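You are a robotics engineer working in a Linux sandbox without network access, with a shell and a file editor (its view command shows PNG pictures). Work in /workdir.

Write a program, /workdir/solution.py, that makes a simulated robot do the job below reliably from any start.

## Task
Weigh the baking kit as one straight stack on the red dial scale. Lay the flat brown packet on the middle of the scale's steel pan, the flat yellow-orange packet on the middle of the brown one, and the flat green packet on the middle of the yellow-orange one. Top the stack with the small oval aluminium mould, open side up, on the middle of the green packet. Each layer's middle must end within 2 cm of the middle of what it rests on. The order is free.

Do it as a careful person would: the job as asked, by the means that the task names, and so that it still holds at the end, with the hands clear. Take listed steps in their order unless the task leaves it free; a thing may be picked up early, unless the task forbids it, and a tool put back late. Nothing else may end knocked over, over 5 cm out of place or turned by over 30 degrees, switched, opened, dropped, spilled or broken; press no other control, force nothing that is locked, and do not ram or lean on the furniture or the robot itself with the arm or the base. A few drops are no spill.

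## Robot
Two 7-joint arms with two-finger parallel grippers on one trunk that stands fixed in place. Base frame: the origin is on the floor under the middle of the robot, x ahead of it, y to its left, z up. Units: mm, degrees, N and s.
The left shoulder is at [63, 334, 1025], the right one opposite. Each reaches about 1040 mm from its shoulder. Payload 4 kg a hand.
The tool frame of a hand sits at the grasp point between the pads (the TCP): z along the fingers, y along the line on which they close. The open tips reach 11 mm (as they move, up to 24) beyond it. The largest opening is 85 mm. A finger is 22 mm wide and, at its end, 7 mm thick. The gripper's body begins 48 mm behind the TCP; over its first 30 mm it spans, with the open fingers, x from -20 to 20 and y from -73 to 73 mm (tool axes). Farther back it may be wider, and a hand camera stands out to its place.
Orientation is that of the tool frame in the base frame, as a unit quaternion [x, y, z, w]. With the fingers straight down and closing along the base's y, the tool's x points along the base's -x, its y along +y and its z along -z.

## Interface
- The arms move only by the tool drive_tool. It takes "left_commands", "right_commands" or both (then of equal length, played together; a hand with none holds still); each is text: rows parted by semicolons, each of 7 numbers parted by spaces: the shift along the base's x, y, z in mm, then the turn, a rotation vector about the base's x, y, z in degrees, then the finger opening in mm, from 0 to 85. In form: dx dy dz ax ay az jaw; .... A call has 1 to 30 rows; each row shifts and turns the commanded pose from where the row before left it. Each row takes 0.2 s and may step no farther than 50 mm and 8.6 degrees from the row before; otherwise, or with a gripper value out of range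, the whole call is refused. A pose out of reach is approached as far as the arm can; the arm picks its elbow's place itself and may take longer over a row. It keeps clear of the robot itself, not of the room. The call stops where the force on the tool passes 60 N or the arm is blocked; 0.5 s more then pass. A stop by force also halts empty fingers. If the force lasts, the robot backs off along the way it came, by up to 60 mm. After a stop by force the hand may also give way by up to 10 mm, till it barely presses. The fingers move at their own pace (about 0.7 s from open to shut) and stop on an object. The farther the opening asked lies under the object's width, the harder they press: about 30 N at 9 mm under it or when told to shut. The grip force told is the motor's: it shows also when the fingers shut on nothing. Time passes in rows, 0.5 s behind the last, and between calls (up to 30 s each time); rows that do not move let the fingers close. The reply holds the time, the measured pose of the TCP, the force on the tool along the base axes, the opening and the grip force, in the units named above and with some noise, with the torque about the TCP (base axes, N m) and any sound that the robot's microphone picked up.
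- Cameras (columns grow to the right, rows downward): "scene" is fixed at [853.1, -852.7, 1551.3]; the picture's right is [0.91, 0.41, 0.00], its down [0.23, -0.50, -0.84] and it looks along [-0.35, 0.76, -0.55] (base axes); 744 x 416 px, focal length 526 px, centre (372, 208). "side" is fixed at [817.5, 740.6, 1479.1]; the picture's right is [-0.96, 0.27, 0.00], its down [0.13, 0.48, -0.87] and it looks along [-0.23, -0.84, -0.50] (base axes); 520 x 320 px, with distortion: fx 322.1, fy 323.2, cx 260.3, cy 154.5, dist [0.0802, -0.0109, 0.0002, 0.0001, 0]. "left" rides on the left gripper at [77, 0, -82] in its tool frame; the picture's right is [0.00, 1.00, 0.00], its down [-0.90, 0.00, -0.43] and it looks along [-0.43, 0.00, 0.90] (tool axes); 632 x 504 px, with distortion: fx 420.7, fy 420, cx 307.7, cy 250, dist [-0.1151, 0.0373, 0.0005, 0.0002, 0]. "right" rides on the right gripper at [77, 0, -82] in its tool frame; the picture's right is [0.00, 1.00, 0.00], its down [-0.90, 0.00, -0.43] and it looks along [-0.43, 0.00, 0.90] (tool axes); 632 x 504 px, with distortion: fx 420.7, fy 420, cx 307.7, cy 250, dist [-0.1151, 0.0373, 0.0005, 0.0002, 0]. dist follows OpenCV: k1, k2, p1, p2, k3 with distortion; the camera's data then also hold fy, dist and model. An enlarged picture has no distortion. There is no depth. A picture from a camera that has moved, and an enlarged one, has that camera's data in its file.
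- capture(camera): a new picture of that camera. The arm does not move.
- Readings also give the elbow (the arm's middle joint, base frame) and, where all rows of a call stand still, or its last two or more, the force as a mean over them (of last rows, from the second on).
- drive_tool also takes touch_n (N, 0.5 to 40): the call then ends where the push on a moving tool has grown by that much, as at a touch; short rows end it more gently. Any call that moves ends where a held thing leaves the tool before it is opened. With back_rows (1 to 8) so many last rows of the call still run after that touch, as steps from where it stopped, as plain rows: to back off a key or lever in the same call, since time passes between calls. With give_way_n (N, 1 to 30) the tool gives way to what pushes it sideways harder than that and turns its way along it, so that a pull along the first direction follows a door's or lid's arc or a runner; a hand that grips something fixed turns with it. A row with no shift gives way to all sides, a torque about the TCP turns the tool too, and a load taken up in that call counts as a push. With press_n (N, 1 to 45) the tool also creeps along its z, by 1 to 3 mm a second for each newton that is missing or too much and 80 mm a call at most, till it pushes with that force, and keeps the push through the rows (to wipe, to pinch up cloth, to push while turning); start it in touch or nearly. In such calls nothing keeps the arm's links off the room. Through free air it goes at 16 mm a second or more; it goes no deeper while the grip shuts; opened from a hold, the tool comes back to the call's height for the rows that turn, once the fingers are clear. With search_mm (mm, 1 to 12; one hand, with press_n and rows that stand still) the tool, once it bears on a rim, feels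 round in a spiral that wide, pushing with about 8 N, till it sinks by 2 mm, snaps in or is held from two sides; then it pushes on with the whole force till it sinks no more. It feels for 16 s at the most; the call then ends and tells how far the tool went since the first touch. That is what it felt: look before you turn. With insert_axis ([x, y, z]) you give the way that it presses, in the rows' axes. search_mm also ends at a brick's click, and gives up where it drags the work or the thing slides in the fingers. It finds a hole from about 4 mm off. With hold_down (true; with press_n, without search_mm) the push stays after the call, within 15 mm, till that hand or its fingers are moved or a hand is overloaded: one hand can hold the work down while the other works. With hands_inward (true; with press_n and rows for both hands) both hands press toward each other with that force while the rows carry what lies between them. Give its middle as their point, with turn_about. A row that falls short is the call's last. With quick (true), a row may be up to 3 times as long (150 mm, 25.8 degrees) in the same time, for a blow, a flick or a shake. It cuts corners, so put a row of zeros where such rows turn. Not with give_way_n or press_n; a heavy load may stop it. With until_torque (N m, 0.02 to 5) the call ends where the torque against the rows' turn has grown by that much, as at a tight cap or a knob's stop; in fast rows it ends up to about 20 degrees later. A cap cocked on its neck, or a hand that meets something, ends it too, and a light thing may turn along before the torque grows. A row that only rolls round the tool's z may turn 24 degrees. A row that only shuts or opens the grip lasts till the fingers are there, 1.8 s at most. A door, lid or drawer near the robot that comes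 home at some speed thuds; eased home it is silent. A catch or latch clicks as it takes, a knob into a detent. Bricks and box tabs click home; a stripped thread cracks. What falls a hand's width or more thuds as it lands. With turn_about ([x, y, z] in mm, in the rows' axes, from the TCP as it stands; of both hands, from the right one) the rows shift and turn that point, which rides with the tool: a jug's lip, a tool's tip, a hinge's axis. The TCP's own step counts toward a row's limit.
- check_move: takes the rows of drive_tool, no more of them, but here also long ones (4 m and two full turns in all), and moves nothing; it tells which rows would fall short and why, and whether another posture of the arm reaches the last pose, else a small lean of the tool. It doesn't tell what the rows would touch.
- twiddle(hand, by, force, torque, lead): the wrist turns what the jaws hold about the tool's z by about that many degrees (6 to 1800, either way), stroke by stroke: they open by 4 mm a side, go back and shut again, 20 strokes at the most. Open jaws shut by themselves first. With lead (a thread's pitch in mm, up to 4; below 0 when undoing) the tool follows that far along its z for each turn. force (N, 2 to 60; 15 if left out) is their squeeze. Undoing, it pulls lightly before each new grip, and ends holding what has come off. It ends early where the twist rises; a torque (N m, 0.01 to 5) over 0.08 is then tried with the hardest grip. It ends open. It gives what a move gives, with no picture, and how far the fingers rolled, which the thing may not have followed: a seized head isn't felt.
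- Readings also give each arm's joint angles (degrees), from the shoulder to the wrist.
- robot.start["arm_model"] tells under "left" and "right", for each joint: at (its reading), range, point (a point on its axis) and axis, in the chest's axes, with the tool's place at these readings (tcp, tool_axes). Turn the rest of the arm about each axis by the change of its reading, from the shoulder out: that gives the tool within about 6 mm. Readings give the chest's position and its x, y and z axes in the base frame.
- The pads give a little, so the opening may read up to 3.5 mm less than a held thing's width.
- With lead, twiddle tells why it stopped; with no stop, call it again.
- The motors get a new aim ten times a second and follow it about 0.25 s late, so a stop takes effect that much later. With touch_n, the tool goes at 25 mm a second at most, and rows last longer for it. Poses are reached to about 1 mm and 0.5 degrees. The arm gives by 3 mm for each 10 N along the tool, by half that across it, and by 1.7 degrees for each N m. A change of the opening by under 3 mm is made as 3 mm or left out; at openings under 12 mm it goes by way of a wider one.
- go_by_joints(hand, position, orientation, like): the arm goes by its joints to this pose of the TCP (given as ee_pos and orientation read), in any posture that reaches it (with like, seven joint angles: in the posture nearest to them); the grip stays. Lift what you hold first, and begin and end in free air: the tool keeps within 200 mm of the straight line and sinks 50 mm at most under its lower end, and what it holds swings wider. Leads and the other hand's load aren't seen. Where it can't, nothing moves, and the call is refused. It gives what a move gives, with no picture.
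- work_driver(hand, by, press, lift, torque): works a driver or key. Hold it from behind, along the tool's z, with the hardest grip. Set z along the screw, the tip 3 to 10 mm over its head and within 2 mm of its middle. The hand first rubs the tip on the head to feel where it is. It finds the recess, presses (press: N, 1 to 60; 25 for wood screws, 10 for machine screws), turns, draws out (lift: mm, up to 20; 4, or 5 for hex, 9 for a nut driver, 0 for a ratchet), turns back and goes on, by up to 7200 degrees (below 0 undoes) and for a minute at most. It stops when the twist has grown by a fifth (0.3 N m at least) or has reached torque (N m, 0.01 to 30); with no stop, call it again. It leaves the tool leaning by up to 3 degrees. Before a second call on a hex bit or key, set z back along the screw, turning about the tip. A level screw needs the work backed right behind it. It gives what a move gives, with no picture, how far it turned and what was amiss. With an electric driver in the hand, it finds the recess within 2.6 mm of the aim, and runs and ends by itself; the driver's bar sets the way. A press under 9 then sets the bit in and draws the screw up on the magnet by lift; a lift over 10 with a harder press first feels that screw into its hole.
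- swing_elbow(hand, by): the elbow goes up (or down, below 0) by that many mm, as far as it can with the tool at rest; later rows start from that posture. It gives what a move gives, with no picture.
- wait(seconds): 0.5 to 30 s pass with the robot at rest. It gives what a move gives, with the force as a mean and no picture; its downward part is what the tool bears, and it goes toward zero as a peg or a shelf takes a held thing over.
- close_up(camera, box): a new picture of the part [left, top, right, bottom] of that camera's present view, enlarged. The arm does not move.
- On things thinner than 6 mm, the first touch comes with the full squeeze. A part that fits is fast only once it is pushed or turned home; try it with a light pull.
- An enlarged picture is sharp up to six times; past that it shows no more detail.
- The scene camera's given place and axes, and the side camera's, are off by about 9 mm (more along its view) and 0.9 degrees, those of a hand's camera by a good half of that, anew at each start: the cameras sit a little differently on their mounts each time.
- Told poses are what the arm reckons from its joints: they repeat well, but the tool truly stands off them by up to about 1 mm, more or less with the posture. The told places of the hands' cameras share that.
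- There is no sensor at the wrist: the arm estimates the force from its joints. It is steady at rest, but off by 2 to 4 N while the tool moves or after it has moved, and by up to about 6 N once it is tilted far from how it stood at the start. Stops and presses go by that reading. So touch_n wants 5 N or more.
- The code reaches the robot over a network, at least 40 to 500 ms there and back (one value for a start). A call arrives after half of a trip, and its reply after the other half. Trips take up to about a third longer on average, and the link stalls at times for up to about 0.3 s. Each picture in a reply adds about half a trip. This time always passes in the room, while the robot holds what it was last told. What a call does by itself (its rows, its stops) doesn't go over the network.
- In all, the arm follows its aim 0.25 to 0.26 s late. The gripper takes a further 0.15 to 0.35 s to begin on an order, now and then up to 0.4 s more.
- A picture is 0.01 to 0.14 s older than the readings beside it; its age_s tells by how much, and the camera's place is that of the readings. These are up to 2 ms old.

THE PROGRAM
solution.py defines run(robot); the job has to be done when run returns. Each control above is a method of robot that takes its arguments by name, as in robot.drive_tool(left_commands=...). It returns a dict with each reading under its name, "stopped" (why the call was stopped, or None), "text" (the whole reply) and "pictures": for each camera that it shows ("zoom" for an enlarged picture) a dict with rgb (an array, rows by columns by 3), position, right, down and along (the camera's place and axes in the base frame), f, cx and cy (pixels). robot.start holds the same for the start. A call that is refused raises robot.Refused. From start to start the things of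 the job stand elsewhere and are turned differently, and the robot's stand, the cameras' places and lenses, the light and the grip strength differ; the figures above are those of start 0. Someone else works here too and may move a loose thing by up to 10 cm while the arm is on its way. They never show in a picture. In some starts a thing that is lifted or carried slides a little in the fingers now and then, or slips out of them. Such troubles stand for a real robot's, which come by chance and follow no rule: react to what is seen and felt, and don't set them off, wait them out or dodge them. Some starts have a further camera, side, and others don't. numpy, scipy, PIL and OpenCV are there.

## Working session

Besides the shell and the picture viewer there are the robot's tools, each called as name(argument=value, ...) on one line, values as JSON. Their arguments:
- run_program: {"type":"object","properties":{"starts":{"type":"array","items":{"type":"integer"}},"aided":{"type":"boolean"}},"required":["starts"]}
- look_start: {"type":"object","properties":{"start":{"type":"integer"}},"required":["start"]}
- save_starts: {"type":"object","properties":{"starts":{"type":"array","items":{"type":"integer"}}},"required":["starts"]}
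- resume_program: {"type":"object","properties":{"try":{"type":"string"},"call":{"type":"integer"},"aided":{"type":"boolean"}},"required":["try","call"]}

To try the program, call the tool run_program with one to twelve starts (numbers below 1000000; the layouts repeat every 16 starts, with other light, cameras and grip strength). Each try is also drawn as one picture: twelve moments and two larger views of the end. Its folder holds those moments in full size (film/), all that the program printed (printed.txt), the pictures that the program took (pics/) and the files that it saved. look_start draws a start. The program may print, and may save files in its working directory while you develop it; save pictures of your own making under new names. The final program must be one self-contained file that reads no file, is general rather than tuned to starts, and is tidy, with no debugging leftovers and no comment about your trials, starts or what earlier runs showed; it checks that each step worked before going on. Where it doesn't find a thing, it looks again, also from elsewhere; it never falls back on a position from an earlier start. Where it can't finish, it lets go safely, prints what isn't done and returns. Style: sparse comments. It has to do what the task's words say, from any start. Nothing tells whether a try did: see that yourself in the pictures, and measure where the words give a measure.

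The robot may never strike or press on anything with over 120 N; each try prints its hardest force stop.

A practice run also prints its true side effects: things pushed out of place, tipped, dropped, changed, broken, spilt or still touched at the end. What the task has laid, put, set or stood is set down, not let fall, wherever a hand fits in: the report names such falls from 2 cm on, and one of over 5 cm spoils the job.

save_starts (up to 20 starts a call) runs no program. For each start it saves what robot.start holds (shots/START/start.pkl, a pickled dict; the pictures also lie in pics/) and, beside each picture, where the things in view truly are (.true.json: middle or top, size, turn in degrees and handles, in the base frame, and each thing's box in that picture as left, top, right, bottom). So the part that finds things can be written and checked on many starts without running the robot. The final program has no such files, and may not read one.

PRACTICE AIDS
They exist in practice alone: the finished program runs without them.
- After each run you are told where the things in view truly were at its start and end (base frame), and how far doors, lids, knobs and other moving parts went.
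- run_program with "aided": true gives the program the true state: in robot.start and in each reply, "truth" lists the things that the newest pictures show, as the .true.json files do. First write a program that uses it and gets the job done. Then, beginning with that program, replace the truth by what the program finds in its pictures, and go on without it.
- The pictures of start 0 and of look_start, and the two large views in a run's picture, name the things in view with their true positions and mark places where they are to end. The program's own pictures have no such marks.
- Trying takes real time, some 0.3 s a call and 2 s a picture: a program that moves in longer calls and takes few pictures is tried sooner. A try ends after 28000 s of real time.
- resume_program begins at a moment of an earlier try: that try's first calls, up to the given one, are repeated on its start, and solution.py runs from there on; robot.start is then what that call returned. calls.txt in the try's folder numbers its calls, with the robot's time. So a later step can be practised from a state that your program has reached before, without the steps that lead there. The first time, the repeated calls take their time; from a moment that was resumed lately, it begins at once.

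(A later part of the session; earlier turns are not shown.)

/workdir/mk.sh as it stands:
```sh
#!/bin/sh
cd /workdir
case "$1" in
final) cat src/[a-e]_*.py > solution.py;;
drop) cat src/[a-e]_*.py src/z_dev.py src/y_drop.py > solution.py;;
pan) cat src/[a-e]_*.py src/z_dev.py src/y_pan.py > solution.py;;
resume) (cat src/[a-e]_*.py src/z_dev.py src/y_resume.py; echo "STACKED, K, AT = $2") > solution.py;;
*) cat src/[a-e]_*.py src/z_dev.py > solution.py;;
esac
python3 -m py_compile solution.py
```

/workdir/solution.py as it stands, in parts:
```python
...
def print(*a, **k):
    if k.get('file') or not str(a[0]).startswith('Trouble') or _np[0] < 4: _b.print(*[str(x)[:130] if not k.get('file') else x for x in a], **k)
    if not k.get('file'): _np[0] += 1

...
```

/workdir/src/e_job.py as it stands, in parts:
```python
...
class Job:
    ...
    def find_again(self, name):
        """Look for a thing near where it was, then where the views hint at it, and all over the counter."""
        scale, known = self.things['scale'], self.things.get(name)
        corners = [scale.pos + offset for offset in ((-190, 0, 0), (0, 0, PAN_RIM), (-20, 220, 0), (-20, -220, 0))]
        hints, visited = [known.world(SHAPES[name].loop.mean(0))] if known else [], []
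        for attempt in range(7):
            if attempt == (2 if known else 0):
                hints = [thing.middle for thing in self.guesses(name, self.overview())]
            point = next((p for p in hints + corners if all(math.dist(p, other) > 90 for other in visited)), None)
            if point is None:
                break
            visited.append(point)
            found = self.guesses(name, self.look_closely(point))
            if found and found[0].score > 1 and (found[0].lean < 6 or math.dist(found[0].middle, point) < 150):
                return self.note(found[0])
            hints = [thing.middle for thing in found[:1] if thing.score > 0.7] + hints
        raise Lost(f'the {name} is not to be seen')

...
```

```bash
cd /workdir && cat src/d_plan.py; cat src/z_dev.py; cat ev.sh; cat res.py
```

```text
# ---------------------------------------------------------------- planning

HOVER = 55.0
DRAG_OPENING = 26.0
WALL = 7.5
LEVEL_ENOUGH = 10.0
FAR = 2000.0

# A grip: the tool's place and axes in those of the thing, the opening before it, and the width that it takes.
GRIP = np.dtype([('pos', float, 3), ('axes', float, (3, 3)), ('opening', float), ('width', float), ('cost', float)])


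def hand_balls(opening):
    """The hand as balls [x, y, z, radius] in the tool frame."""
    half, tip = opening / 2, tip_reach(opening)
    joint, knuckle = np.array([half + 25, tip - 51]), np.array([61, -63 - 0.28 * opening])
    finger = [(half + 4.5, tip - 5.5, 5.5), (half + 5.5, tip - 18, 6.5), (half + 7, tip - 32, 8),
              (*joint, 9), (*(joint + knuckle) / 2, 10), (*knuckle, 10)]
    balls = [(x, side * y, z, r) for y, z, r in finger for x in (-6, 6) for side in (-1, 1)]
    balls += [(0, y, -78, 28) for y in (-20, 20)] + [(62, y, -153, 24) for y in (-28, 0, 28)]
    balls += [(0, 0, z, r) for z, r in ((-115, 42), (-155, 41), (-195, 41), (-235, 44), (-275, 54), (-310, 62))]
    return np.array(balls + [(85, 0, -96, 22), (55, 0, -112, 14)])


def load_balls(held):
    if held.name == MOULD:
        points = np.vstack([lifted(ellipse(*MOULD_RIM, 12), MOULD_HEIGHT - 3), lifted(ellipse(*MOULD_BASE, 8), 3)])
        return lifted(held.world(points), 3)
    return lifted(held.world(lifted(rounded_box(37, 22, 3, 12), 6)), 6)


def blocks_of(thing):
    """A thing as boxes (middle, axes, half sizes)."""
    if thing.name == 'basket':
        parts = [((0, 0, BASKET_FLOOR / 2), 0, (140, 80, BASKET_FLOOR / 2))]
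        for grow, height, half in ((8, 55, 17), (-10, 28, 10)):
            ring = ellipse(*np.add(BASKET_HALF, grow), 16)
            parts += [((*(a + b) / 2, height), math.degrees(math.atan2(*(b - a)[::-1])), (math.dist(a, b) / 2, 2, half))
                      for a, b in zip(ring, np.roll(ring, 1, 0))]
        parts += [((side * 198, 0, 80), 0, (14, 45, 14)) for side in (-1, 1)]
    elif thing.name == 'scale':
        (a, b), middle = PAN_HALF, (PAN_FLOOR + PAN_RIM) / 2
        parts = [((0, 0, SCALE_HALF[2]), 0, SCALE_HALF), ((0, 0, PAN_FLOOR - 5), 0, (a, b, 5))]
        parts += [((side * (a - 3), 0, middle), 0, (4, b, 8)) for side in (-1, 1)]
        parts += [((0, side * (b - 3), middle), 0, (a, 4, 8)) for side in (-1, 1)]
    elif thing.name == MOULD:
        parts = [((0, 0, MOULD_HEIGHT / 2), 0, (*MOULD_RIM, MOULD_HEIGHT / 2))]
    else:
        parts = [((0, 0, PACKET_HEIGHT / 2), 0, (42, 28, PACKET_HEIGHT / 2))]
    return [(thing.world(middle), thing.axes @ spin('z', yaw), half) for middle, yaw, half in parts]


class Obstacles:
    def __init__(self, blocks):
        middles, axes, self.halves = (np.array(part, float) for part in zip(*blocks))
        self.axes, self.offsets = np.hstack(axes), np.einsum('kj,kji->ki', middles, axes)

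    def clearance(self, poses, balls):
        points = poses[:, None, :3] + balls[:, :3] @ axes_of(poses).transpose(0, 2, 1)
        beyond = abs((points @ self.axes).reshape(len(poses), len(balls), -1, 3) - self.offsets) - self.halves
        x, y, z = np.moveaxis(beyond, -1, 0)
        outside = np.sqrt(np.maximum(x, 0) ** 2 + np.maximum(y, 0) ** 2 + np.maximum(z, 0) ** 2)
        return ((outside + np.minimum(np.maximum(np.maximum(x, y), z), 0)).min(2) - balls[:, 3]).min(1)


def pinches(spot, inward, ahead, width, tilts, openings, cost=0.0):
    """Grips that bring the fingertips' leading corners inward to a spot, the fingers tilted toward ahead."""
    frame = np.column_stack([ahead, np.cross(inward, ahead), inward])
    grips = []
    for tilt, (narrow, opening) in itertools.product(tilts, enumerate(openings)):
        before, below = tip_corner(width, tilt)
        grips.append((spot - frame @ (before, 0, below), frame @ spin('y', tilt), opening, width,
                      cost + 8 * narrow + 0.2 * abs(tilt - 38)))
    return grips


def wall_pinches(outward, tilts, height):
    """Grips on the mould's wall where it faces outward, along x or y."""
    base, rim = abs(outward[:2]) @ MOULD_BASE, abs(outward[:2]) @ MOULD_RIM
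    up = outward * (rim - base) / MOULD_HEIGHT + (0, 0, 1)
    ahead = abs(np.cross(outward, (0, 0, 1)))
    spot = outward * (base - WALL / 2) + up * height - 3 * ahead
    return pinches(spot, -up / np.linalg.norm(up), ahead, WALL, tilts, (36, 26))


def grips_of(name):
    """Ways to hold a thing so that it can be seen in the fingers and laid on the stack."""
    x, y, z = np.eye(3)
    if name == MOULD:
        grips = [wall_pinches(side * y, (20, 28, 35, 42, 48), 12) for side in (-1, 1)]
    else:
        grips = [pinches((-1 - back, 0, 1.2), -z, x, PACKET_WIDTH, (20, 35, 42, 50), (74, 65), abs(back))
                 for back in (0, 14, -14)]
    return np.array(sum(grips, []), GRIP)


def rescues_of(name):
    """Further ways to hold a thing that has fallen badly, only to set it down again."""
    (x, y, z), tilts = np.eye(3), range(-36, 80, 12)
    if name == MOULD:
        grips = [wall_pinches(outward, range(-36, 50, 12), 16) for outward in (x, -x, y, -y)]
        grips += [pinches(np.r_[0.45 * outward[:2] * MOULD_BASE, MOULD_HEIGHT / 2], -outward,
                          side * np.cross(outward, z), MOULD_HEIGHT, tilts, (62, 50), 15)
                  for outward in (x, y) for side in (-1, 1)]
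        grips += [pinches((10, 0, 10), z, x, 2 * MOULD_BASE[1] + 4, (62, 68, 74), (85,))]
    else:
        grips = [pinches((along, 0, height), -z, x, PACKET_WIDTH, tilts, (74, 65), 0.5 * abs(along) + 2 * height)
                 for along in (0, -20, 20) for height in (0, 4)]
        grips += [pinches((0, 6, PACKET_HEIGHT / 2), -y, side * x, PACKET_HEIGHT, tilts, (36, 26), 20)
                  for side in (-1, 1)]
    return np.array(sum(grips, []), GRIP)


def presses_of():
    """Ways to set two fingertips on the middle of a packet."""
    return np.array([grip for heading in range(-180, 180, 15) for tilt in (15, 30, 42, 54) for grip in pinches(
        (0, 0, PACKET_HEIGHT), (0, 0, -1), direction(heading), DRAG_OPENING, [tilt], [DRAG_OPENING], 0.3 * tilt)], GRIP)


def layings(held, grip):
    """Ways to set a held thing on a level place, as grips on that place; the more upright, the cheaper."""
    *_, level_tilt, level_roll = pose_of(np.zeros(3), held.axes.T)
    hull, ways = hull_of(held.name), []
    for tilt, roll in itertools.product(wrap(level_tilt + np.arange(0, 360, 6)), (level_roll, *range(-60, 61, 12))):
        tool = axes_of((0, 0, 0, 0, tilt, roll))
        axes = tool @ held.axes
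        lean = replace(held, axes=axes).lean
        if abs(tilt) < 80 and lean < 64:
            straighten = spin('z', -math.degrees(math.atan2(axes[1, 0] - axes[0, 1], axes[0, 0] + axes[1, 1])))
            tool, axes = straighten @ tool, straighten @ axes
            pos = -np.r_[axes[:2] @ hull.mean(0), (hull @ axes[2]).min()]
            ways.append((pos - tool @ held.pos, tool, grip['opening'], grip['width'], 4 * lean))
    return np.array(ways, GRIP)


@dataclass
class Move:
    """What a hand is to do with a thing: 'stack' it, 'shift' it through the air or 'drag' it to goal, or 'right' it."""
    cost: float
    kind: str
    hand: str
    grip: np.void
    thing: Thing
    goal: Thing = None


class Scene:
    """What is known of the counter, and what the arms can do there."""

    def __init__(self, chest):
        self.shoulder = {hand: np.array(chest, float) + SHOULDER * (1, SIDE[hand], 1) for hand in HANDS}
        self.things, self.level, self.ground = {}, None, None
        self.failed = []

    def set_level(self, level):
        for thing in self.things.values():
            thing.pos = thing.pos + (0, 0, level - self.level)
        self.level = level

    def area(self):
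        """The ranges of x and y in which the job goes on; behind the scale and past the basket stand other things."""
        (near, _), (right, left) = WORK_AREA
        near = self.ground.front if self.ground else near
        left = self.things['basket'].pos[1] + 200 if 'basket' in self.things else left
        return (near, self.things['scale'].pos[0] + 140), (right, left)

    def floors(self, thing):
        """The heights at which a thing can lie level where it is."""
        basket = self.things.get('basket')
        if thing.name not in LAYERS:
            return [self.level]
        if basket and np.linalg.norm(((thing.pos - basket.pos) @ basket.axes)[:2] / BASKET_HALF) < 1:
            return [self.level + BASKET_FLOOR]
        if thing.pos[2] > self.level + PAN_FLOOR / 2:
            return self.level + PAN_FLOOR + PACKET_HEIGHT * np.arange(4)
        bare = self.ground and self.ground.at(self.ground.room, thing.pos) > 30
        others = [other for name, other in self.things.items() if name in PACKETS and name != thing.name]
        if bare and all(thing.away(other) > 70 for other in others):
            return [self.level]
        return [self.level, self.level + PACKET_HEIGHT]

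    def on_pan(self, name):
        thing, scale = self.things.get(name), self.things['scale']
        return thing is not None and thing.away(scale) < 130 and thing.pos[2] > scale.pos[2] + PAN_FLOOR - 40

    def under(self, name):
        return self.things.get(('scale', *LAYERS)[LAYERS.index(name)], self.things['scale'])

    def seat(self, name):
        """Where a layer is to go: on the one under it, and toward the middle of the pan."""
        scale, under = self.things['scale'], self.under(name)
        middle = (under.pos + scale.pos)[:2] / 2 if under.away(scale) < 12 else under.pos[:2]
        height = self.level + PAN_FLOOR + LAYERS.index(name) * PACKET_HEIGHT
        return flat(name, (*middle, height), wrap(under.yaw, 90 if under is scale else 180))

    def seated(self, name):
        thing = self.things.get(name)
        return (name in LAYERS and thing is not None and thing.away(self.under(name)) < 12 and thing.lean < 12
                and abs(thing.pos[2] - self.seat(name).pos[2]) < 14)

    def missing_layers(self):
        return list(itertools.dropwhile(self.seated, LAYERS)) if 'scale' in self.things else list(LAYERS)

    def obstacles(self, without=(), above=-np.inf):
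        """The known things, the counter, and the space behind and beside the area; less what is named or too low."""
        blocks = [block for name, thing in self.things.items() if name not in without for block in blocks_of(thing)]
        (front, back), (_, left) = self.area()
        for near, right, top in ((-FAR, -FAR, 0), (back + 10, -FAR, 400), (front + 220, left + 40, 400)):
            blocks.append((np.array([near + FAR, right + FAR, self.level + top - FAR]), np.eye(3), (FAR,) * 3))
        return Obstacles([(middle, axes, half) for middle, axes, half in blocks
                          if middle[2] + abs(axes[2]) @ half > above])

    def strain(self, hand, poses):
        """How hard poses are on the arm with its elbow up; infinite where it cannot take them."""
        fingers = axes_of(poses)[..., 2]
        arm = poses[:, :3] - TOOL * fingers - self.shoulder[hand]
        span = np.linalg.norm(arm, axis=1)
        along = arm / span[:, None]
        side = np.cross((0, 0, 1.0), along)
        side /= np.linalg.norm(side, axis=1, keepdims=True)
        cos = np.clip((span ** 2 + FOREARM ** 2 - UPPER_ARM ** 2) / (2 * span * FOREARM), -1, 1)
        sin = np.sqrt(1 - cos ** 2)
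        out, aside, up = ((fingers * axis).sum(1) for axis in (along, side, np.cross(along, side)))
        bend = np.degrees(np.arccos(np.clip(out * cos - up * sin, -1, 1)))
        twist = abs(np.degrees(np.arctan2(aside, -out * sin - up * cos)))
        turn = abs(poses[:, 3] - np.degrees(np.arctan2(arm[:, 1], arm[:, 0])))
        spare = np.min([(718 - span) / 45, (span - 300) / 60, (arm[:, 0] - 130) / 60,
                        (bend - 12) / 15, (108 - bend) / 10, (135 - twist) / 25, (135 - turn) / 15,
                        (72 - abs(poses[:, 5])) / 25], 0)
        upright = np.clip((FOREARM + 70 - np.linalg.norm(arm - (0, 0, UPPER_ARM), axis=1)) / 70, 0, 1.2)
        return np.where(spare < 0, np.inf, 25 * np.maximum(1 - spare, 0) ** 2 + 20 * upright ** 2)

    def costs(self, hand, grips, thing, without=(), lengthwise=False):
        """What it costs to bring the hand to each of these grips on a thing, and to lift it from there."""
        poses = placed(grips, thing)
        path = np.stack([poses, backed(poses, 20, lengthwise), backed(poses, HOVER, lengthwise),
                         raised(poses, 30), raised(poses, HOVER)], 1)
        cost = self.strain(hand, path.reshape(-1, 6)).reshape(len(grips), -1).max(1)
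        for pose in self.failed:
            cost[np.linalg.norm(poses - pose, axis=1) < 12] += 60
        if np.isfinite(cost).any():
            near, all_of_it = (self.obstacles((thing.name, *without), above) for above in (thing.lowest + 7, -np.inf))
            for opening in set(grips['opening'][np.isfinite(cost)]):
                pick, balls = np.isfinite(cost) & (grips['opening'] == opening), hand_balls(opening)
                gap = near.clearance(path[pick].reshape(-1, 6), balls).reshape(pick.sum(), -1).min(1)
                free = (gap > 1) & (all_of_it.clearance(poses[pick], balls) > 0)
                cost[pick] += np.where(free, 0.15 * np.maximum(16 - gap, 0) ** 2, np.inf)
        return cost

    def stack_costs(self, hand, grips, name):
        """For each grip, the cost of laying the thing on its seat, and by how much it is then turned on it."""
        seat, turns = self.seat(name), np.array([0, -15, 15, -30, 30, -50, 50, -70, 70, 90, 180])
        costs = [self.costs(hand, grips, seat.spun(turn), LAYERS) + 1.5 * abs(wrap(turn, 180)) for turn in turns]
        return np.min(costs, 0), turns[np.argmin(costs, 0)]

    def best_hold(self, kind, thing, grips, later=None, ends=(0, 180)):
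        """The cheapest of the grips on this thing, from either end; later holds each hand's further costs."""
        moves = []
        for hand, end in itertools.product(HANDS, ends):
            further = grips['cost'] + (later[hand] if later else 0)
            usable = np.isfinite(further)
            if usable.any():
                cost = self.costs(hand, grips[usable], thing.spun(end), (), thing.lean > LEVEL_ENOUGH) + further[usable]
                moves.append(Move(cost.min(), kind, hand, grips[usable][cost.argmin()], thing.spun(end)))
        return min((move for move in moves if np.isfinite(move.cost)), key=lambda move: move.cost, default=None)

    def gap_around(self, thing, stops):
        """How near a level thing comes to the others when it lies at each of these places."""
        poses = np.c_[stops, np.tile((thing.yaw, 0, 0), (len(stops), 1))]
        balls = load_balls(in_tool(thing, np.r_[thing.pos, poses[0, 3:]]))
        return self.obstacles((thing.name,), thing.pos[2] + 3).clearance(poses, balls)

    def free_places(self, name, near):
        """Level places for a thing on the bare counter, those nearest to some points first."""
        spots = self.ground.spots
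        for spot in spots[np.argsort(sum(np.linalg.norm(spots - point[:2], axis=1) for point in near))]:
            for yaw in (0, 45, -45, 90):
                goal = flat(name, (*spot, self.level), yaw)
                if self.gap_around(goal, goal.pos[None])[0] > 25:
                    yield goal

    def shifts(self, thing, onward):
        grips = grips_of(thing.name)
        for place in self.free_places(thing.name, (thing.pos, self.things['scale'].pos)):
            later = onward(place)
            for goal in (place, place.spun(180)) if later else ():
                move = self.best_hold('shift', thing, grips, {hand: self.costs(hand, grips, goal) for hand in HANDS})
                if move:
                    yield replace(move, cost=move.cost + later.cost + 80, goal=goal)

    def drags(self, thing, onward):
        grips = presses_of()
        for distance, angle in itertools.product((45, 75, 110, 150, 200, 260, 330), range(0, 360, 20)):
            stops = np.linspace(thing.pos, thing.pos + distance * direction(angle), 1 + distance // 12)
            goal, gap = replace(thing, pos=stops[-1]), self.gap_around(thing, stops)
            if (self.ground.at(self.ground.room, goal.pos) < 55 or not self.ground.at(self.ground.passable, stops).all()
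                    or gap[-1] < 20 or gap.min() < min(10, gap[0] - 0.5)):
                continue
            later = onward(goal)
            if later:
                sliding = {hand: np.max([self.costs(hand, grips, replace(thing, pos=stop)) for stop in stops[::-3]], 0)
                           for hand in HANDS}
                move = self.best_hold('drag', thing, grips, sliding, ends=(0,))
                if move:
                    yield replace(move, cost=move.cost + 2 * later.cost + 0.1 * distance + 30, goal=goal)

    def plan(self, name, to_stack):
        """The next move that brings a thing toward its seat, or else off the pan."""
        thing, grips = self.things[name], grips_of(name)
        stacking = {hand: self.stack_costs(hand, grips, name)[0] for hand in HANDS}

        def direct(place):
            return self.best_hold('stack', place, grips, stacking)

        def anyhow(place):
            return self.best_hold('shift', place, grips)

        slides = name in PACKETS and thing.lean < 5 and thing.pos[2] < self.level + 6
        moves = [move for move in [direct(thing)] if move and to_stack]
        drags, shifts = self.drags(thing, direct), self.shifts(thing, direct)
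        for options in (drags if slides else (), shifts if anyhow(thing) else ()):
            if all(move.cost > 70 for move in moves):
                moves += itertools.islice(options, 25)
        if slides and not moves:
            moves += itertools.islice(self.drags(thing, anyhow), 25)
        if not moves or thing.lean > LEVEL_ENOUGH:
            rescue = self.best_hold('right', thing, np.concatenate([grips, rescues_of(name)]))
            moves += [replace(rescue, cost=rescue.cost + 100)] if rescue else []
        if not moves:
            raise Trouble(f'no hand can get at the {name}')
        return min(moves, key=lambda move: move.cost)

    def route(self, hand, start, goal, balls, without=()):
        """Poses from start to goal that keep the hand and its load well clear of everything known."""
        obstacles = self.obstacles(without)
        turns = [start[3:], goal[3:], np.r_[0, (start[4:] + goal[4:]) / 2]]
        places = list(itertools.product(self.ground.front + np.array([55, 145]), SIDE[hand] * np.arange(-200, 600, 140),
                                        self.level + np.array([140, 250, 350])))
        vias = [np.r_[place, turn] for place in places for turn in turns]
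        for end, height, inward in itertools.product((start, goal), (0, 60, 130, 220, 300), (0, 0.12, 0.25)):
            vias.append(end + np.r_[inward * (self.shoulder[hand] - end[:3])[:2], height, 0, 0, 0])
        vias = np.array(vias)
        vias = vias[np.isfinite(self.strain(hand, vias)) & (obstacles.clearance(vias, balls) > 15)]
        nodes = np.vstack([start, goal, vias])
        change = nodes[:, None] - nodes
        length = np.linalg.norm(change[..., :3], axis=2) + 1.5 * np.linalg.norm(change[..., 3:], axis=2) + 40
        length[1, 1] = 0
        least = np.minimum(obstacles.clearance(nodes, balls) - 3, 10)

        def risk(i, j):
            path = between(nodes[i], nodes[j], 16)
            strain = self.strain(hand, path[3 * (i == 0):len(path) - 3 * (j == 1)]).sum()
            if not np.isfinite(strain):
                return strain
            gap = obstacles.clearance(path, balls)
            if (gap < np.linspace(least[i], least[j], len(path))).any():
                return np.inf
            return 0.3 * strain + 0.1 * (np.maximum(35 - gap, 0) ** 2).sum()

        queue, done = [(0.0, 0.0, (0,), True)], set()
        for _ in range(8000):
            if not queue:
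                break
            _, cost, path, checked = heapq.heappop(queue)
            if path[-1] in done:
                continue
            if not checked:
                cost += risk(*path[-2:])
                if np.isfinite(cost):
                    heapq.heappush(queue, (cost + 1.3 * length[path[-1], 1], cost, path, True))
            elif path[-1] == 1:
                return nodes[list(path[1:])]
            else:
                done.add(path[-1])
                for node in set(range(len(nodes))) - done:
                    further = cost + length[path[-1], node]
                    heapq.heappush(queue, (further + 1.3 * length[node, 1], further, path + (node,), False))
        raise Trouble('no clear way for the hand')


# ======== dev logging (not in the final program)
import time as _time, pickle as _pickle, traceback as _tb
_LOG = open('log.txt', 'w', buffering=1)
np.set_printoptions(precision=1, suppress=True, linewidth=200)
_TN = {'brown packet': 'cornstarch', 'yellow packet': 'muscovado', 'green packet': 'pandan', 'mould': 'llanera', 'scale': 'dial', 'basket': 'rattan'}
_truth = {}
_n = [0]; _cap = [0]; _looks = []
def _log(*a): print('[%d]' % _n[0], *a, file=_LOG)
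class _Spy:
    def __init__(s, r): s._r = r; s.start = r.start; s.Refused = r.Refused
    def __getattr__(s, k):
        f = getattr(s._r, k)
        def g(**kw):
            out = f(**kw); _n[0] += 1
            if 'truth' in out and k == 'capture':
                _truth.clear(); _truth.update({t['name'].split()[0]: t for t in out['truth']})
            if k == 'capture': _cap[0] += 1
            if k == 'check_move':
                if 'every row' not in out['text']: _log('  check', out['text'][:300])
            elif k != 'capture':
                h = kw.get('hand') or ('left' if 'left_commands' in kw else 'right')
                p = pose_of(out[h + '_ee_pos'], Rotation.from_quat(out[h + '_orientation']).as_matrix())
                _log('  ', k[:5], h[0], p, 'w', out[h + '_width'], out[h + '_grasp_force'], 'F', out[h + '_contact_force'], 'q', np.round(out[h + '_joint angles']).astype(int).tolist(),
                     't', out['clock'], {a: b for a, b in kw.items() if a in ('touch_n', 'press_n')} or '', (out['stopped'] or '')[:200], [l for l in out['text'].split('\n') if 'sound' in l.lower() or 'heard' in l.lower()] or '')
            return out
        return g
def _vs(name, t):
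    s = '%s %s yaw %.1f lean %.1f s%.2f' % (name, t.pos, t.yaw, t.lean, t.score)
    T = _truth.get(_TN[name])
    if T and T.get('centre') and name in LAYERS:
        c = t.world((0, 0, 6 if name in PACKETS else 18.5))
        s += ' ERR %s yaw %.1f truetilt %s' % (c - T['centre'], wrap(t.yaw - (T.get('yaw') or 0) - (90 if name in PACKETS else 0), 180), T.get('tilt'))
    return s
def _wrap(cls, name, after=None, before=None):
    f = getattr(cls, name)
    def g(self, *a, **k):
        if before: before(self, *a)
        out = f(self, *a, **k)
        if after: after(self, out, *a)
        return out
    setattr(cls, name, g)
_wrap(Job, 'note', after=lambda s, o, t: _log('NOTE', _vs(t.name, t)))
def _rel(s, o, n, v):
    t = s.things[n]; _log('RELOC', n, o)
_wrap(Job, 'relocate', after=_rel)
_wrap(Job, 'check_hold', after=lambda s, o: _log('HELD', _vs(s.held.name, in_room(s.held, s.arms.pose(s.hand))), 'local', s.held.pos))
_wrap(Scene, 'plan', after=lambda s, m, *a: _log('PLAN', a, m.kind, m.hand, 'c%.0f' % m.cost, placed(m.grip, m.thing), m.grip['opening'], m.grip['width'], m.goal and (m.goal.pos, m.goal.yaw)))
_wrap(Scene, 'route', after=lambda s, o, *a: _log('ROUTE', o.round().tolist()))
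_wrap(Arms, 'feel', after=lambda s, o, *a: _log('FEEL', o))
_wrap(Arms, 'swing', after=lambda s, o, *a: _log('>> swing', o))
for _m in ('find_again', 'put_aside', 'withdraw', 'stack', 'look_closely', 'overview'):
    _wrap(Job, _m, before=lambda s, *a, _m=_m: _log('>>', _m, [x for x in a if isinstance(x, str)] or ''))
_wrap(Job, 'guesses', after=lambda s, o, n, v: _log('GUESS', len(v), 'views', [_vs(n, t) for t in o[:1]], np.round([t.score for t in o[:8]], 2).tolist()))
_wrap(Job, 'first_survey', after=lambda s, o: _log('SURVEY level', s.scene.level, 'front', s.scene.ground.front, {h: m[0].round(2).tolist() for h, m in s.arms.corrections.items()}, [m[1].round(2).tolist() for m in s.arms.corrections.values()]))
def _keep(s, kind, t):
    _looks.append(dict(kind=kind, cap=_cap[0], hand=s.hand, width=s.arms.width(s.hand), mount=s.arms.corrections[s.hand][0], name=t.name, pos=t.pos, axes=t.axes,
                       pose=s.arms.pose(s.hand), truth=_truth.get(_TN[t.name])))
    _pickle.dump(_looks, open('looks.pkl', 'wb'))
_wrap(Job, 'relocate', after=lambda s, o, n, v: _keep(s, 'held-view' if s.held else 'free', s.things[n]))
_wrap(Job, 'check_hold', after=lambda s, o: _keep(s, 'held', in_room(s.held, s.arms.pose(s.hand))))
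_init = Trouble.__init__
def _ti(s, *a): _log('TROUBLE', *a); _init(s, *a)
Trouble.__init__ = _ti
_run = run
def run(robot):
    try: _run(_Spy(robot))
    except Exception:
        _log(_tb.format_exc()); raise
import builtins as _b
_np = [0]
def print(*a, **k):
    if k.get('file') or not str(a[0]).startswith('Trouble') or _np[0] < 4: _b.print(*[str(x)[:130] if not k.get('file') else x for x in a], **k)
    if not k.get('file'): _np[0] += 1
#!/bin/sh
# ev.sh pattern [regex]
for d in /workdir/runs/$1; do echo "== $(basename $d)"; grep -hE "${2:-DROP|GUESS|TROUBLE|PLAN|Traceback|Error|swing False}" $d/log.txt | cut -c1-${W:-185}; done
import sys,re,glob
# summary of troubles and costs per run from the dev logs
for d in sorted(glob.glob('/workdir/runs/'+sys.argv[1])):
    try: s=open(d+'/log.txt').read()
    except FileNotFoundError: continue
    tr=re.findall(r'TROUBLE (.*)',s); slips=sum('left the tool' in t for t in tr)
    print(d.split('/')[-1],'slips',slips,'other',[t[:60] for t in tr if 'left the tool' not in t][:6],'relocF',re.findall(r'RELOC (\w+).* False',s),'finds',len(re.findall('>> find_again',s)),'overviews',s.count('>> overview')-1,'plans',''.join(m[0]+m[1][0]+' ' for m in re.findall(r"PLAN \('(.).*?\) (\w+)",s)),'TB' if 'Traceback' in s else '')
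```

```bash
cd /workdir && cp -r src src_v4 && sed -i 's/for attempt in range(7):/for attempt in range(10):/' src/e_job.py && ./mk.sh final && wc -l solution.py && awk 'length>120' solution.py | wc -l && python3 - <<'E'
import ast,re,collections
s=open('/workdir/solution.py').read(); t=ast.parse(s)
names=set()
for n in ast.walk(t):
    if isinstance(n,(ast.FunctionDef,ast.ClassDef)): names.add(n.name)
for n in t.body:
    if isinstance(n,ast.Assign):
        for x in ast.walk(n):
            if isinstance(x,ast.Name) and isinstance(x.ctx,ast.Store): names.add(x.id)
    if isinstance(n,(ast.Import,ast.ImportFrom)):
        for a in n.names: names.add((a.asname or a.name).split('.')[0])
print('used once:',[n for n in names if len(re.findall(r'\b'+n+r'\b',s))<2])
# unused locals
for f in ast.walk(t):
    if isinstance(f,ast.FunctionDef):
        st={x.id for x in ast.walk(f) if isinstance(x,ast.Name) and isinstance(x.ctx,ast.Store)}|{a.arg for a in f.args.args}
        ld={x.id for x in ast.walk(f) if isinstance(x,ast.Name) and isinstance(x.ctx,ast.Load)}
        u=st-ld-{'_','self'}
        if u: print(f.name,u)
print([l for l in s.split('\n') if '#' in l and '----' not in l])
print(re.findall(r'.*(?:open\(|pickle|truth|print\().*',s))
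E
```

```text
1592 solution.py
0
used once: []
['# Sizes of the things, in mm and degrees.', '# The arm: shoulder to elbow, elbow to wrist, wrist to TCP.', 'GLOW = 20.0  # added to every colour value, so that grain in the dark makes no edges', '    loop: np.ndarray  # outline in its own axes', '    colour: tuple  # the two colour channels within the outline', '    channels: tuple  # how much brightness and those two count at its edge', '    grain: float  # search step', '    needed: float  # least share of the outline that has to be confirmed', '    slack: float = 1.2  # how far an edge may lie from the outline to confirm it', '    darkest: float = 3.1  # least brightness within the outline', '# Blur in pixels, guesses kept, tries for each, and their step in mm.', "# A grip: the tool's place and axes in those of the thing, the opening before it, and the width that it takes.", '# Stances for a look at a point: how far before it, how far above it, and the tilt.', '    # -- getting about', '    # -- finding things', '    # -- handling']
["                print(f'Giving up: {lost}')", "                print(f'Trouble: {trouble}')", "        print('Done: the packets and the mould are stacked on the scale.')", "        print('Not done. Not seen in place on the scale: ' + ', '.join(job.scene.missing_layers() or LAYERS))"]
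```

run_program(starts=[135,5136,20137,77138,139,310140,141,650142,9143,144,888145,42146], aided=false)

```text
start 135: the program ran to its end; ended at 272 s after 163 calls; force stops 0; side effects: none; picture: runs/025_start135/film.png
truly, at the start (base frame, mm): cornstarch packet middle [663.0, -381.0, 886.0], turned 0.0 degrees; dial scale pan top [810.0, -200.0, 1080.0], turned -90.0 degrees; muscovado packet middle [637.0, -63.0, 886.0], turned 0.0 degrees; pandan packet middle [757.0, -25.0, 886.0], turned 0.0 degrees; llanera mould middle [740.0, 320.0, 916.0], turned 0.0 degrees
truly, at the end (base frame, mm): cornstarch packet middle [809.0, -199.0, 1086.0], turned -90.0 degrees; dial scale pan top [810.0, -200.0, 1079.0], turned -90.0 degrees; muscovado packet middle [809.0, -199.0, 1098.0], turned -89.0 degrees; pandan packet middle [808.0, -199.0, 1110.0], turned -89.0 degrees; llanera mould middle [806.0, -200.0, 1135.0], turned 0.0 degrees; scale pan middle [810.0, -200.0, 1079.0], slid to 1.2 (shut -3.0, open 24.0); rattan basket middle [740.0, 320.0, 933.0], turned -6.0 degrees; wooden kitchen sign middle [896.0, 605.0, 1083.0], turned -10.0 degrees; turf mat middle [750.0, 570.0, 886.0], turned 0.0 degrees; ribbed canister middle [675.0, 800.0, 1004.0], turned 0.0 degrees; dial scale middle [807.0, -200.0, 962.0], turned -90.0 degrees; ribbed canister middle [780.0, 800.0, 1004.0], turned 0.0 degrees
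truly, parts that move: scale pan slides from -3 (shut) to 24 (open) mm: -0 at the start, -0 to 3.8 on the way, 1.2 at the end
Done: the packets and the mould are stacked on the scale.

start 5136: the program ran to its end; ended at 290 s after 171 calls; force stops 0; side effects: none; picture: runs/025_start5136/film.png
truly, at the start (base frame, mm): cornstarch packet middle [514.0, -395.0, 886.0], turned 0.0 degrees; dial scale pan top [810.0, -250.0, 1080.0], turned -90.0 degrees; muscovado packet middle [652.0, -139.0, 886.0], turned 0.0 degrees; pandan packet middle [588.0, -32.0, 886.0], turned 0.0 degrees; llanera mould middle [801.0, 230.0, 916.0], turned 0.0 degrees
truly, at the end (base frame, mm): cornstarch packet middle [809.0, -250.0, 1086.0], turned 90.0 degrees; dial scale pan top [810.0, -250.0, 1079.0], turned -90.0 degrees; muscovado packet middle [810.0, -251.0, 1098.0], turned -89.0 degrees; pandan packet middle [810.0, -250.0, 1110.0], turned -89.0 degrees; llanera mould middle [809.0, -250.0, 1135.0], turned 1.0 degrees; scale pan middle [810.0, -250.0, 1079.0], slid to 1.2 (shut -3.0, open 24.0); ribbed canister middle [736.0, 710.0, 1004.0], turned 0.0 degrees; dial scale middle [807.0, -250.0, 962.0], turned -90.0 degrees; turf mat middle [811.0, 480.0, 886.0], turned 0.0 degrees; ribbed canister middle [841.0, 710.0, 1004.0], turned 0.0 degrees; wooden kitchen sign middle [957.0, 515.0, 1083.0], turned -10.0 degrees
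truly, parts that move: scale pan slides from -3 (shut) to 24 (open) mm: -0 at the start, -0 to 3.9 on the way, 1.2 at the end
Done: the packets and the mould are stacked on the scale.

start 20137: the program ran to its end; ended at 242 s after 153 calls; force stops 0; side effects: none; picture: runs/025_start20137/film.png
truly, at the start (base frame, mm): cornstarch packet middle [571.0, -338.0, 886.0], turned 0.0 degrees; dial scale pan top [810.0, -200.0, 1080.0], turned -90.0 degrees; muscovado packet middle [497.0, -168.0, 886.0], turned 0.0 degrees; pandan packet middle [661.0, -47.0, 886.0], turned 0.0 degrees; llanera mould middle [740.0, 386.0, 916.0], turned 0.0 degrees
truly, at the end (base frame, mm): cornstarch packet middle [812.0, -200.0, 1086.0], turned 90.0 degrees; dial scale pan top [810.0, -200.0, 1079.0], turned -90.0 degrees; muscovado packet middle [812.0, -199.0, 1098.0], turned -90.0 degrees; pandan packet middle [811.0, -199.0, 1110.0], turned -90.0 degrees; llanera mould middle [811.0, -200.0, 1135.0], turned 0.0 degrees; rattan basket middle [740.0, 386.0, 933.0], turned -6.0 degrees; scale pan middle [810.0, -200.0, 1079.0], slid to 1.2 (shut -3.0, open 24.0); turf mat middle [750.0, 636.0, 886.0], turned 0.0 degrees; wooden kitchen sign middle [896.0, 671.0, 1083.0], turned -10.0 degrees; dial scale middle [807.0, -200.0, 962.0], turned -90.0 degrees
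truly, parts that move: scale pan slides from -3 (shut) to 24 (open) mm: -0 at the start, -0 to 4.2 on the way, 1.2 at the end
Done: the packets and the mould are stacked on the scale.

start 77138: the program ran to its end; ended at 243 s after 152 calls; force stops 0; side effects: none; picture: runs/025_start77138/film.png
truly, at the start (base frame, mm): cornstarch packet middle [662.0, -149.0, 886.0], turned 0.0 degrees; dial scale pan top [810.0, -250.0, 1080.0], turned -90.0 degrees; muscovado packet middle [504.0, -124.0, 886.0], turned 0.0 degrees; pandan packet middle [539.0, 96.0, 886.0], turned 0.0 degrees; llanera mould middle [740.0, 357.0, 916.0], turned 0.0 degrees
truly, at the end (base frame, mm): cornstarch packet middle [808.0, -250.0, 1086.0], turned -90.0 degrees; dial scale pan top [810.0, -250.0, 1079.0], turned -90.0 degrees; muscovado packet middle [807.0, -249.0, 1098.0], turned -90.0 degrees; pandan packet middle [808.0, -248.0, 1110.0], turned -91.0 degrees; llanera mould middle [810.0, -249.0, 1135.0], turned 2.0 degrees; scale pan middle [810.0, -250.0, 1079.0], slid to 1.2 (shut -3.0, open 24.0); rattan basket middle [740.0, 357.0, 933.0], turned -6.0 degrees; wooden kitchen sign middle [896.0, 642.0, 1083.0], turned -10.0 degrees; turf mat middle [750.0, 607.0, 886.0], turned 0.0 degrees; dial scale middle [807.0, -250.0, 962.0], turned -90.0 degrees
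truly, parts that move: scale pan slides from -3 (shut) to 24 (open) mm: -0 at the start, -0 to 5.4 on the way, 1.2 at the end
Done: the packets and the mould are stacked on the scale.

start 139: the program ran to its end; ended at 408 s after 219 calls; force stops 0; side effects: none; picture: runs/025_start139/film.png
truly, at the start (base frame, mm): cornstarch packet middle [754.0, -376.0, 886.0], turned 0.0 degrees; dial scale pan top [810.0, -200.0, 1080.0], turned -90.0 degrees; muscovado packet middle [496.0, -218.0, 886.0], turned 0.0 degrees; pandan packet middle [552.0, 47.0, 886.0], turned 0.0 degrees; llanera mould middle [771.0, 280.0, 916.0], turned 0.0 degrees
truly, at the end (base frame, mm): cornstarch packet middle [812.0, -201.0, 1086.0], turned 90.0 degrees; dial scale pan top [810.0, -200.0, 1079.0], turned -90.0 degrees; muscovado packet middle [814.0, -201.0, 1098.0], turned -90.0 degrees; pandan packet middle [814.0, -202.0, 1110.0], turned -91.0 degrees; llanera mould middle [816.0, -201.0, 1135.0], turned -3.0 degrees; scale pan middle [810.0, -200.0, 1079.0], slid to 1.2 (shut -3.0, open 24.0); ribbed canister middle [706.0, 760.0, 1004.0], turned 0.0 degrees; turf mat middle [781.0, 530.0, 886.0], turned 0.0 degrees; wooden kitchen sign middle [927.0, 565.0, 1083.0], turned -10.0 degrees; rattan basket middle [771.0, 280.0, 933.0], turned -6.0 degrees; ribbed canister middle [811.0, 760.0, 1004.0], turned 0.0 degrees; dial scale middle [808.0, -200.0, 962.0], turned -90.0 degrees
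truly, parts that move: scale pan slides from -3 (shut) to 24 (open) mm: -0 at the start, -0 to 5 on the way, 1.2 at the end
Trouble: the right hand did not get there: stopped in row 17 (right hand): the held thing left the tool; the commanded pose is now the measured one
Trouble: the right hand did not get there: stopped in row 14 (right hand): the held thing left the tool; the commanded pose is now the measured one
Done: the packets and the mould are stacked on the scale.

start 310140: the program ran to its end; ended at 265 s after 154 calls; force stops 0; side effects: none; picture: runs/025_start310140/film.png
truly, at the start (base frame, mm): cornstarch packet middle [707.0, -394.0, 886.0], turned 0.0 degrees; dial scale pan top [810.0, -250.0, 1080.0], turned -90.0 degrees; muscovado packet middle [504.0, -191.0, 886.0], turned 0.0 degrees; pandan packet middle [687.0, -157.0, 886.0], turned 0.0 degrees; llanera mould middle [740.0, 282.0, 916.0], turned 0.0 degrees
truly, at the end (base frame, mm): cornstarch packet middle [810.0, -249.0, 1086.0], turned -90.0 degrees; dial scale pan top [810.0, -250.0, 1079.0], turned -90.0 degrees; muscovado packet middle [811.0, -249.0, 1098.0], turned -90.0 degrees; pandan packet middle [810.0, -250.0, 1110.0], turned -91.0 degrees; llanera mould middle [811.0, -249.0, 1135.0], turned 2.0 degrees; scale pan middle [810.0, -250.0, 1079.0], slid to 1.2 (shut -3.0, open 24.0); wooden kitchen sign middle [896.0, 567.0, 1083.0], turned -10.0 degrees; ribbed canister middle [675.0, 762.0, 1004.0], turned 0.0 degrees; turf mat middle [750.0, 532.0, 886.0], turned 0.0 degrees; rattan basket middle [740.0, 281.0, 933.0], turned -6.0 degrees; dial scale middle [807.0, -250.0, 962.0], turned -90.0 degrees; ribbed canister middle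 [780.0, 762.0, 1004.0], turned 0.0 degrees
truly, parts that move: scale pan slides from -3 (shut) to 24 (open) mm: -0 at the start, -0 to 4 on the way, 1.2 at the end
Done: the packets and the mould are stacked on the scale.

start 141: the program ran to its end; ended at 298 s after 166 calls; force stops 0; side effects: none; picture: runs/025_start141/film.png
truly, at the start (base frame, mm): cornstarch packet middle [529.0, -430.0, 886.0], turned 0.0 degrees; dial scale pan top [810.0, -250.0, 1080.0], turned -90.0 degrees; muscovado packet middle [649.0, -187.0, 886.0], turned 0.0 degrees; pandan packet middle [777.0, -28.0, 886.0], turned 0.0 degrees; llanera mould middle [693.0, 230.0, 916.0], turned 0.0 degrees
truly, at the end (base frame, mm): cornstarch packet middle [809.0, -249.0, 1086.0], turned 90.0 degrees; dial scale pan top [810.0, -250.0, 1079.0], turned -90.0 degrees; muscovado packet middle [810.0, -249.0, 1098.0], turned -90.0 degrees; pandan packet middle [809.0, -249.0, 1110.0], turned -90.0 degrees; llanera mould middle [808.0, -249.0, 1135.0], turned 0.0 degrees; wooden kitchen sign middle [849.0, 515.0, 1083.0], turned -10.0 degrees; ribbed canister middle [628.0, 710.0, 1004.0], turned 0.0 degrees; scale pan middle [810.0, -250.0, 1079.0], slid to 1.2 (shut -3.0, open 24.0); ribbed canister middle [733.0, 710.0, 1004.0], turned 0.0 degrees; turf mat middle [703.0, 480.0, 886.0], turned 0.0 degrees; dial scale middle [807.0, -250.0, 962.0], turned -90.0 degrees; rattan basket middle [693.0, 230.0, 933.0], turned -6.0 degrees
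truly, parts that move: scale pan slides from -3 (shut) to 24 (open) mm: -0 at the start, -0 to 4.1 on the way, 1.2 at the end
Trouble: the right hand did not get there: stopped in row 5 (right hand): the held thing left the tool; the commanded pose is now the measured one
Done: the packets and the mould are stacked on the scale.

start 650142: the program ran to its end; ended at 291 s after 152 calls; force stops 0; side effects: none; picture: runs/025_start650142/film.png
truly, at the start (base frame, mm): cornstarch packet middle [499.0, -438.0, 886.0], turned 0.0 degrees; dial scale pan top [810.0, -250.0, 1080.0], turned -90.0 degrees; muscovado packet middle [557.0, -220.0, 886.0], turned 0.0 degrees; pandan packet middle [645.0, -41.0, 886.0], turned 0.0 degrees; llanera mould middle [800.0, 230.0, 916.0], turned 0.0 degrees
truly, at the end (base frame, mm): cornstarch packet middle [812.0, -248.0, 1086.0], turned 90.0 degrees; dial scale pan top [810.0, -250.0, 1079.0], turned -90.0 degrees; muscovado packet middle [813.0, -248.0, 1098.0], turned -91.0 degrees; pandan packet middle [812.0, -248.0, 1110.0], turned -91.0 degrees; llanera mould middle [814.0, -249.0, 1135.0], turned -1.0 degrees; scale pan middle [810.0, -250.0, 1079.0], slid to 1.2 (shut -3.0, open 24.0); ribbed canister middle [735.0, 710.0, 1004.0], turned 0.0 degrees; dial scale middle [807.0, -250.0, 962.0], turned -90.0 degrees; turf mat middle [810.0, 480.0, 886.0], turned 0.0 degrees; ribbed canister middle [840.0, 710.0, 1004.0], turned 0.0 degrees; wooden kitchen sign middle [956.0, 515.0, 1083.0], turned -10.0 degrees
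truly, parts that move: scale pan slides from -3 (shut) to 24 (open) mm: -0 at the start, -0 to 3.9 on the way, 1.2 at the end
Done: the packets and the mould are stacked on the scale.

start 9143: the program ran to its end; ended at 455 s after 293 calls; force stops 0; side effects: none; picture: runs/025_start9143/film.png
truly, at the start (base frame, mm): cornstarch packet middle [663.0, -381.0, 886.0], turned 0.0 degrees; dial scale pan top [810.0, -200.0, 1080.0], turned -90.0 degrees; muscovado packet middle [637.0, -63.0, 886.0], turned 0.0 degrees; pandan packet middle [757.0, -25.0, 886.0], turned 0.0 degrees; llanera mould middle [740.0, 320.0, 916.0], turned 0.0 degrees
truly, at the end (base frame, mm): cornstarch packet middle [808.0, -200.0, 1086.0], turned -90.0 degrees; dial scale pan top [810.0, -200.0, 1079.0], turned -90.0 degrees; muscovado packet middle [807.0, -201.0, 1098.0], turned -90.0 degrees; pandan packet middle [805.0, -201.0, 1110.0], turned -90.0 degrees; llanera mould middle [803.0, -202.0, 1135.0], turned 0.0 degrees; scale pan middle [810.0, -200.0, 1079.0], slid to 1.2 (shut -3.0, open 24.0); rattan basket middle [740.0, 320.0, 933.0], turned -6.0 degrees; turf mat middle [750.0, 570.0, 886.0], turned 0.0 degrees; dial scale middle [807.0, -200.0, 962.0], turned -90.0 degrees
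truly, parts that move: scale pan slides from -3 (shut) to 24 (open) mm: -0 at the start, -0 to 4.4 on the way, 1.2 at the end
Trouble: the right hand did not get there: stopped in row 4 (right hand): the held thing left the tool; the commanded pose is now the measured one
Trouble: the right hand did not get there: stopped in row 5 (right hand): the held thing left the tool; the commanded pose is now the measured one
Trouble: the right hand did not get there: stopped in row 24 (right hand): the held thing left the tool; the commanded pose is now the measured one
Trouble: the right hand did not get there: stopped in row 6 (right hand): the held thing left the tool; the commanded pose is now the measured one
Trouble: the left hand did not get there: stopped in row 5 (left hand): the held thing left the tool; the commanded pose is now the measured one
Done: the packets and the mould are stacked on the scale.

start 144: the program ran to its end; ended at 251 s after 167 calls; force stops 0; side effects: none; picture: runs/025_start144/film.png
truly, at the start (base frame, mm): cornstarch packet middle [514.0, -395.0, 886.0], turned 0.0 degrees; dial scale pan top [810.0, -250.0, 1080.0], turned -90.0 degrees; muscovado packet middle [652.0, -139.0, 886.0], turned 0.0 degrees; pandan packet middle [588.0, -32.0, 886.0], turned 0.0 degrees; llanera mould middle [801.0, 230.0, 916.0], turned 0.0 degrees
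truly, at the end (base frame, mm): cornstarch packet middle [811.0, -250.0, 1086.0], turned 90.0 degrees; dial scale pan top [810.0, -250.0, 1079.0], turned -90.0 degrees; muscovado packet middle [812.0, -249.0, 1098.0], turned -90.0 degrees; pandan packet middle [811.0, -250.0, 1110.0], turned -91.0 degrees; llanera mould middle [811.0, -250.0, 1135.0], turned -1.0 degrees; scale pan middle [810.0, -250.0, 1079.0], slid to 1.2 (shut -3.0, open 24.0); ribbed canister middle [736.0, 710.0, 1004.0], turned 0.0 degrees; dial scale middle [807.0, -250.0, 962.0], turned -90.0 degrees; turf mat middle [811.0, 480.0, 886.0], turned 0.0 degrees; ribbed canister middle [841.0, 710.0, 1004.0], turned 0.0 degrees; wooden kitchen sign middle [957.0, 515.0, 1083.0], turned -10.0 degrees
truly, parts that move: scale pan slides from -3 (shut) to 24 (open) mm: -0 at the start, -0 to 4.1 on the way, 1.2 at the end
Trouble: something is in the way at the green packet
Done: the packets and the mould are stacked on the scale.

start 888145: the program ran to its end; ended at 249 s after 161 calls; force stops 0; side effects: none; picture: runs/025_start888145/film.png
truly, at the start (base frame, mm): cornstarch packet middle [628.0, -191.0, 886.0], turned 0.0 degrees; dial scale pan top [810.0, -200.0, 1080.0], turned -90.0 degrees; muscovado packet middle [542.0, -146.0, 886.0], turned 0.0 degrees; pandan packet middle [740.0, 70.0, 886.0], turned 0.0 degrees; llanera mould middle [740.0, 374.0, 916.0], turned 0.0 degrees
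truly, at the end (base frame, mm): cornstarch packet middle [809.0, -200.0, 1086.0], turned -89.0 degrees; dial scale pan top [810.0, -200.0, 1079.0], turned -90.0 degrees; muscovado packet middle [810.0, -200.0, 1098.0], turned -90.0 degrees; pandan packet middle [809.0, -200.0, 1110.0], turned -90.0 degrees; llanera mould middle [808.0, -201.0, 1135.0], turned -1.0 degrees; rattan basket middle [740.0, 374.0, 933.0], turned -6.0 degrees; scale pan middle [810.0, -200.0, 1079.0], slid to 1.2 (shut -3.0, open 24.0); turf mat middle [750.0, 624.0, 886.0], turned 0.0 degrees; wooden kitchen sign middle [896.0, 659.0, 1083.0], turned -10.0 degrees; dial scale middle [807.0, -200.0, 962.0], turned -90.0 degrees
truly, parts that move: scale pan slides from -3 (shut) to 24 (open) mm: -0 at the start, -0 to 3.5 on the way, 1.2 at the end
Done: the packets and the mould are stacked on the scale.

start 42146: the program ran to its end; ended at 255 s after 154 calls; force stops 0; side effects: none; picture: runs/025_start42146/film.png
truly, at the start (base frame, mm): cornstarch packet middle [662.0, -149.0, 886.0], turned 0.0 degrees; dial scale pan top [810.0, -250.0, 1080.0], turned -90.0 degrees; muscovado packet middle [504.0, -124.0, 886.0], turned 0.0 degrees; pandan packet middle [539.0, 96.0, 886.0], turned 0.0 degrees; llanera mould middle [740.0, 357.0, 916.0], turned 0.0 degrees
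truly, at the end (base frame, mm): cornstarch packet middle [811.0, -249.0, 1086.0], turned -90.0 degrees; dial scale pan top [810.0, -250.0, 1079.0], turned -90.0 degrees; muscovado packet middle [813.0, -249.0, 1098.0], turned -90.0 degrees; pandan packet middle [813.0, -249.0, 1110.0], turned -90.0 degrees; llanera mould middle [813.0, -249.0, 1135.0], turned 0.0 degrees; scale pan middle [810.0, -250.0, 1079.0], slid to 1.2 (shut -3.0, open 24.0); rattan basket middle [740.0, 357.0, 933.0], turned -6.0 degrees; wooden kitchen sign middle [896.0, 642.0, 1083.0], turned -10.0 degrees; turf mat middle [750.0, 607.0, 886.0], turned 0.0 degrees; dial scale middle [807.0, -250.0, 962.0], turned -90.0 degrees; ribbed canister middle [675.0, 837.0, 1004.0], turned 0.0 degrees
truly, parts that move: scale pan slides from -3 (shut) to 24 (open) mm: -0 at the start, -0 to 4.2 on the way, 1.2 at the end
Done: the packets and the mould are stacked on the scale.
```

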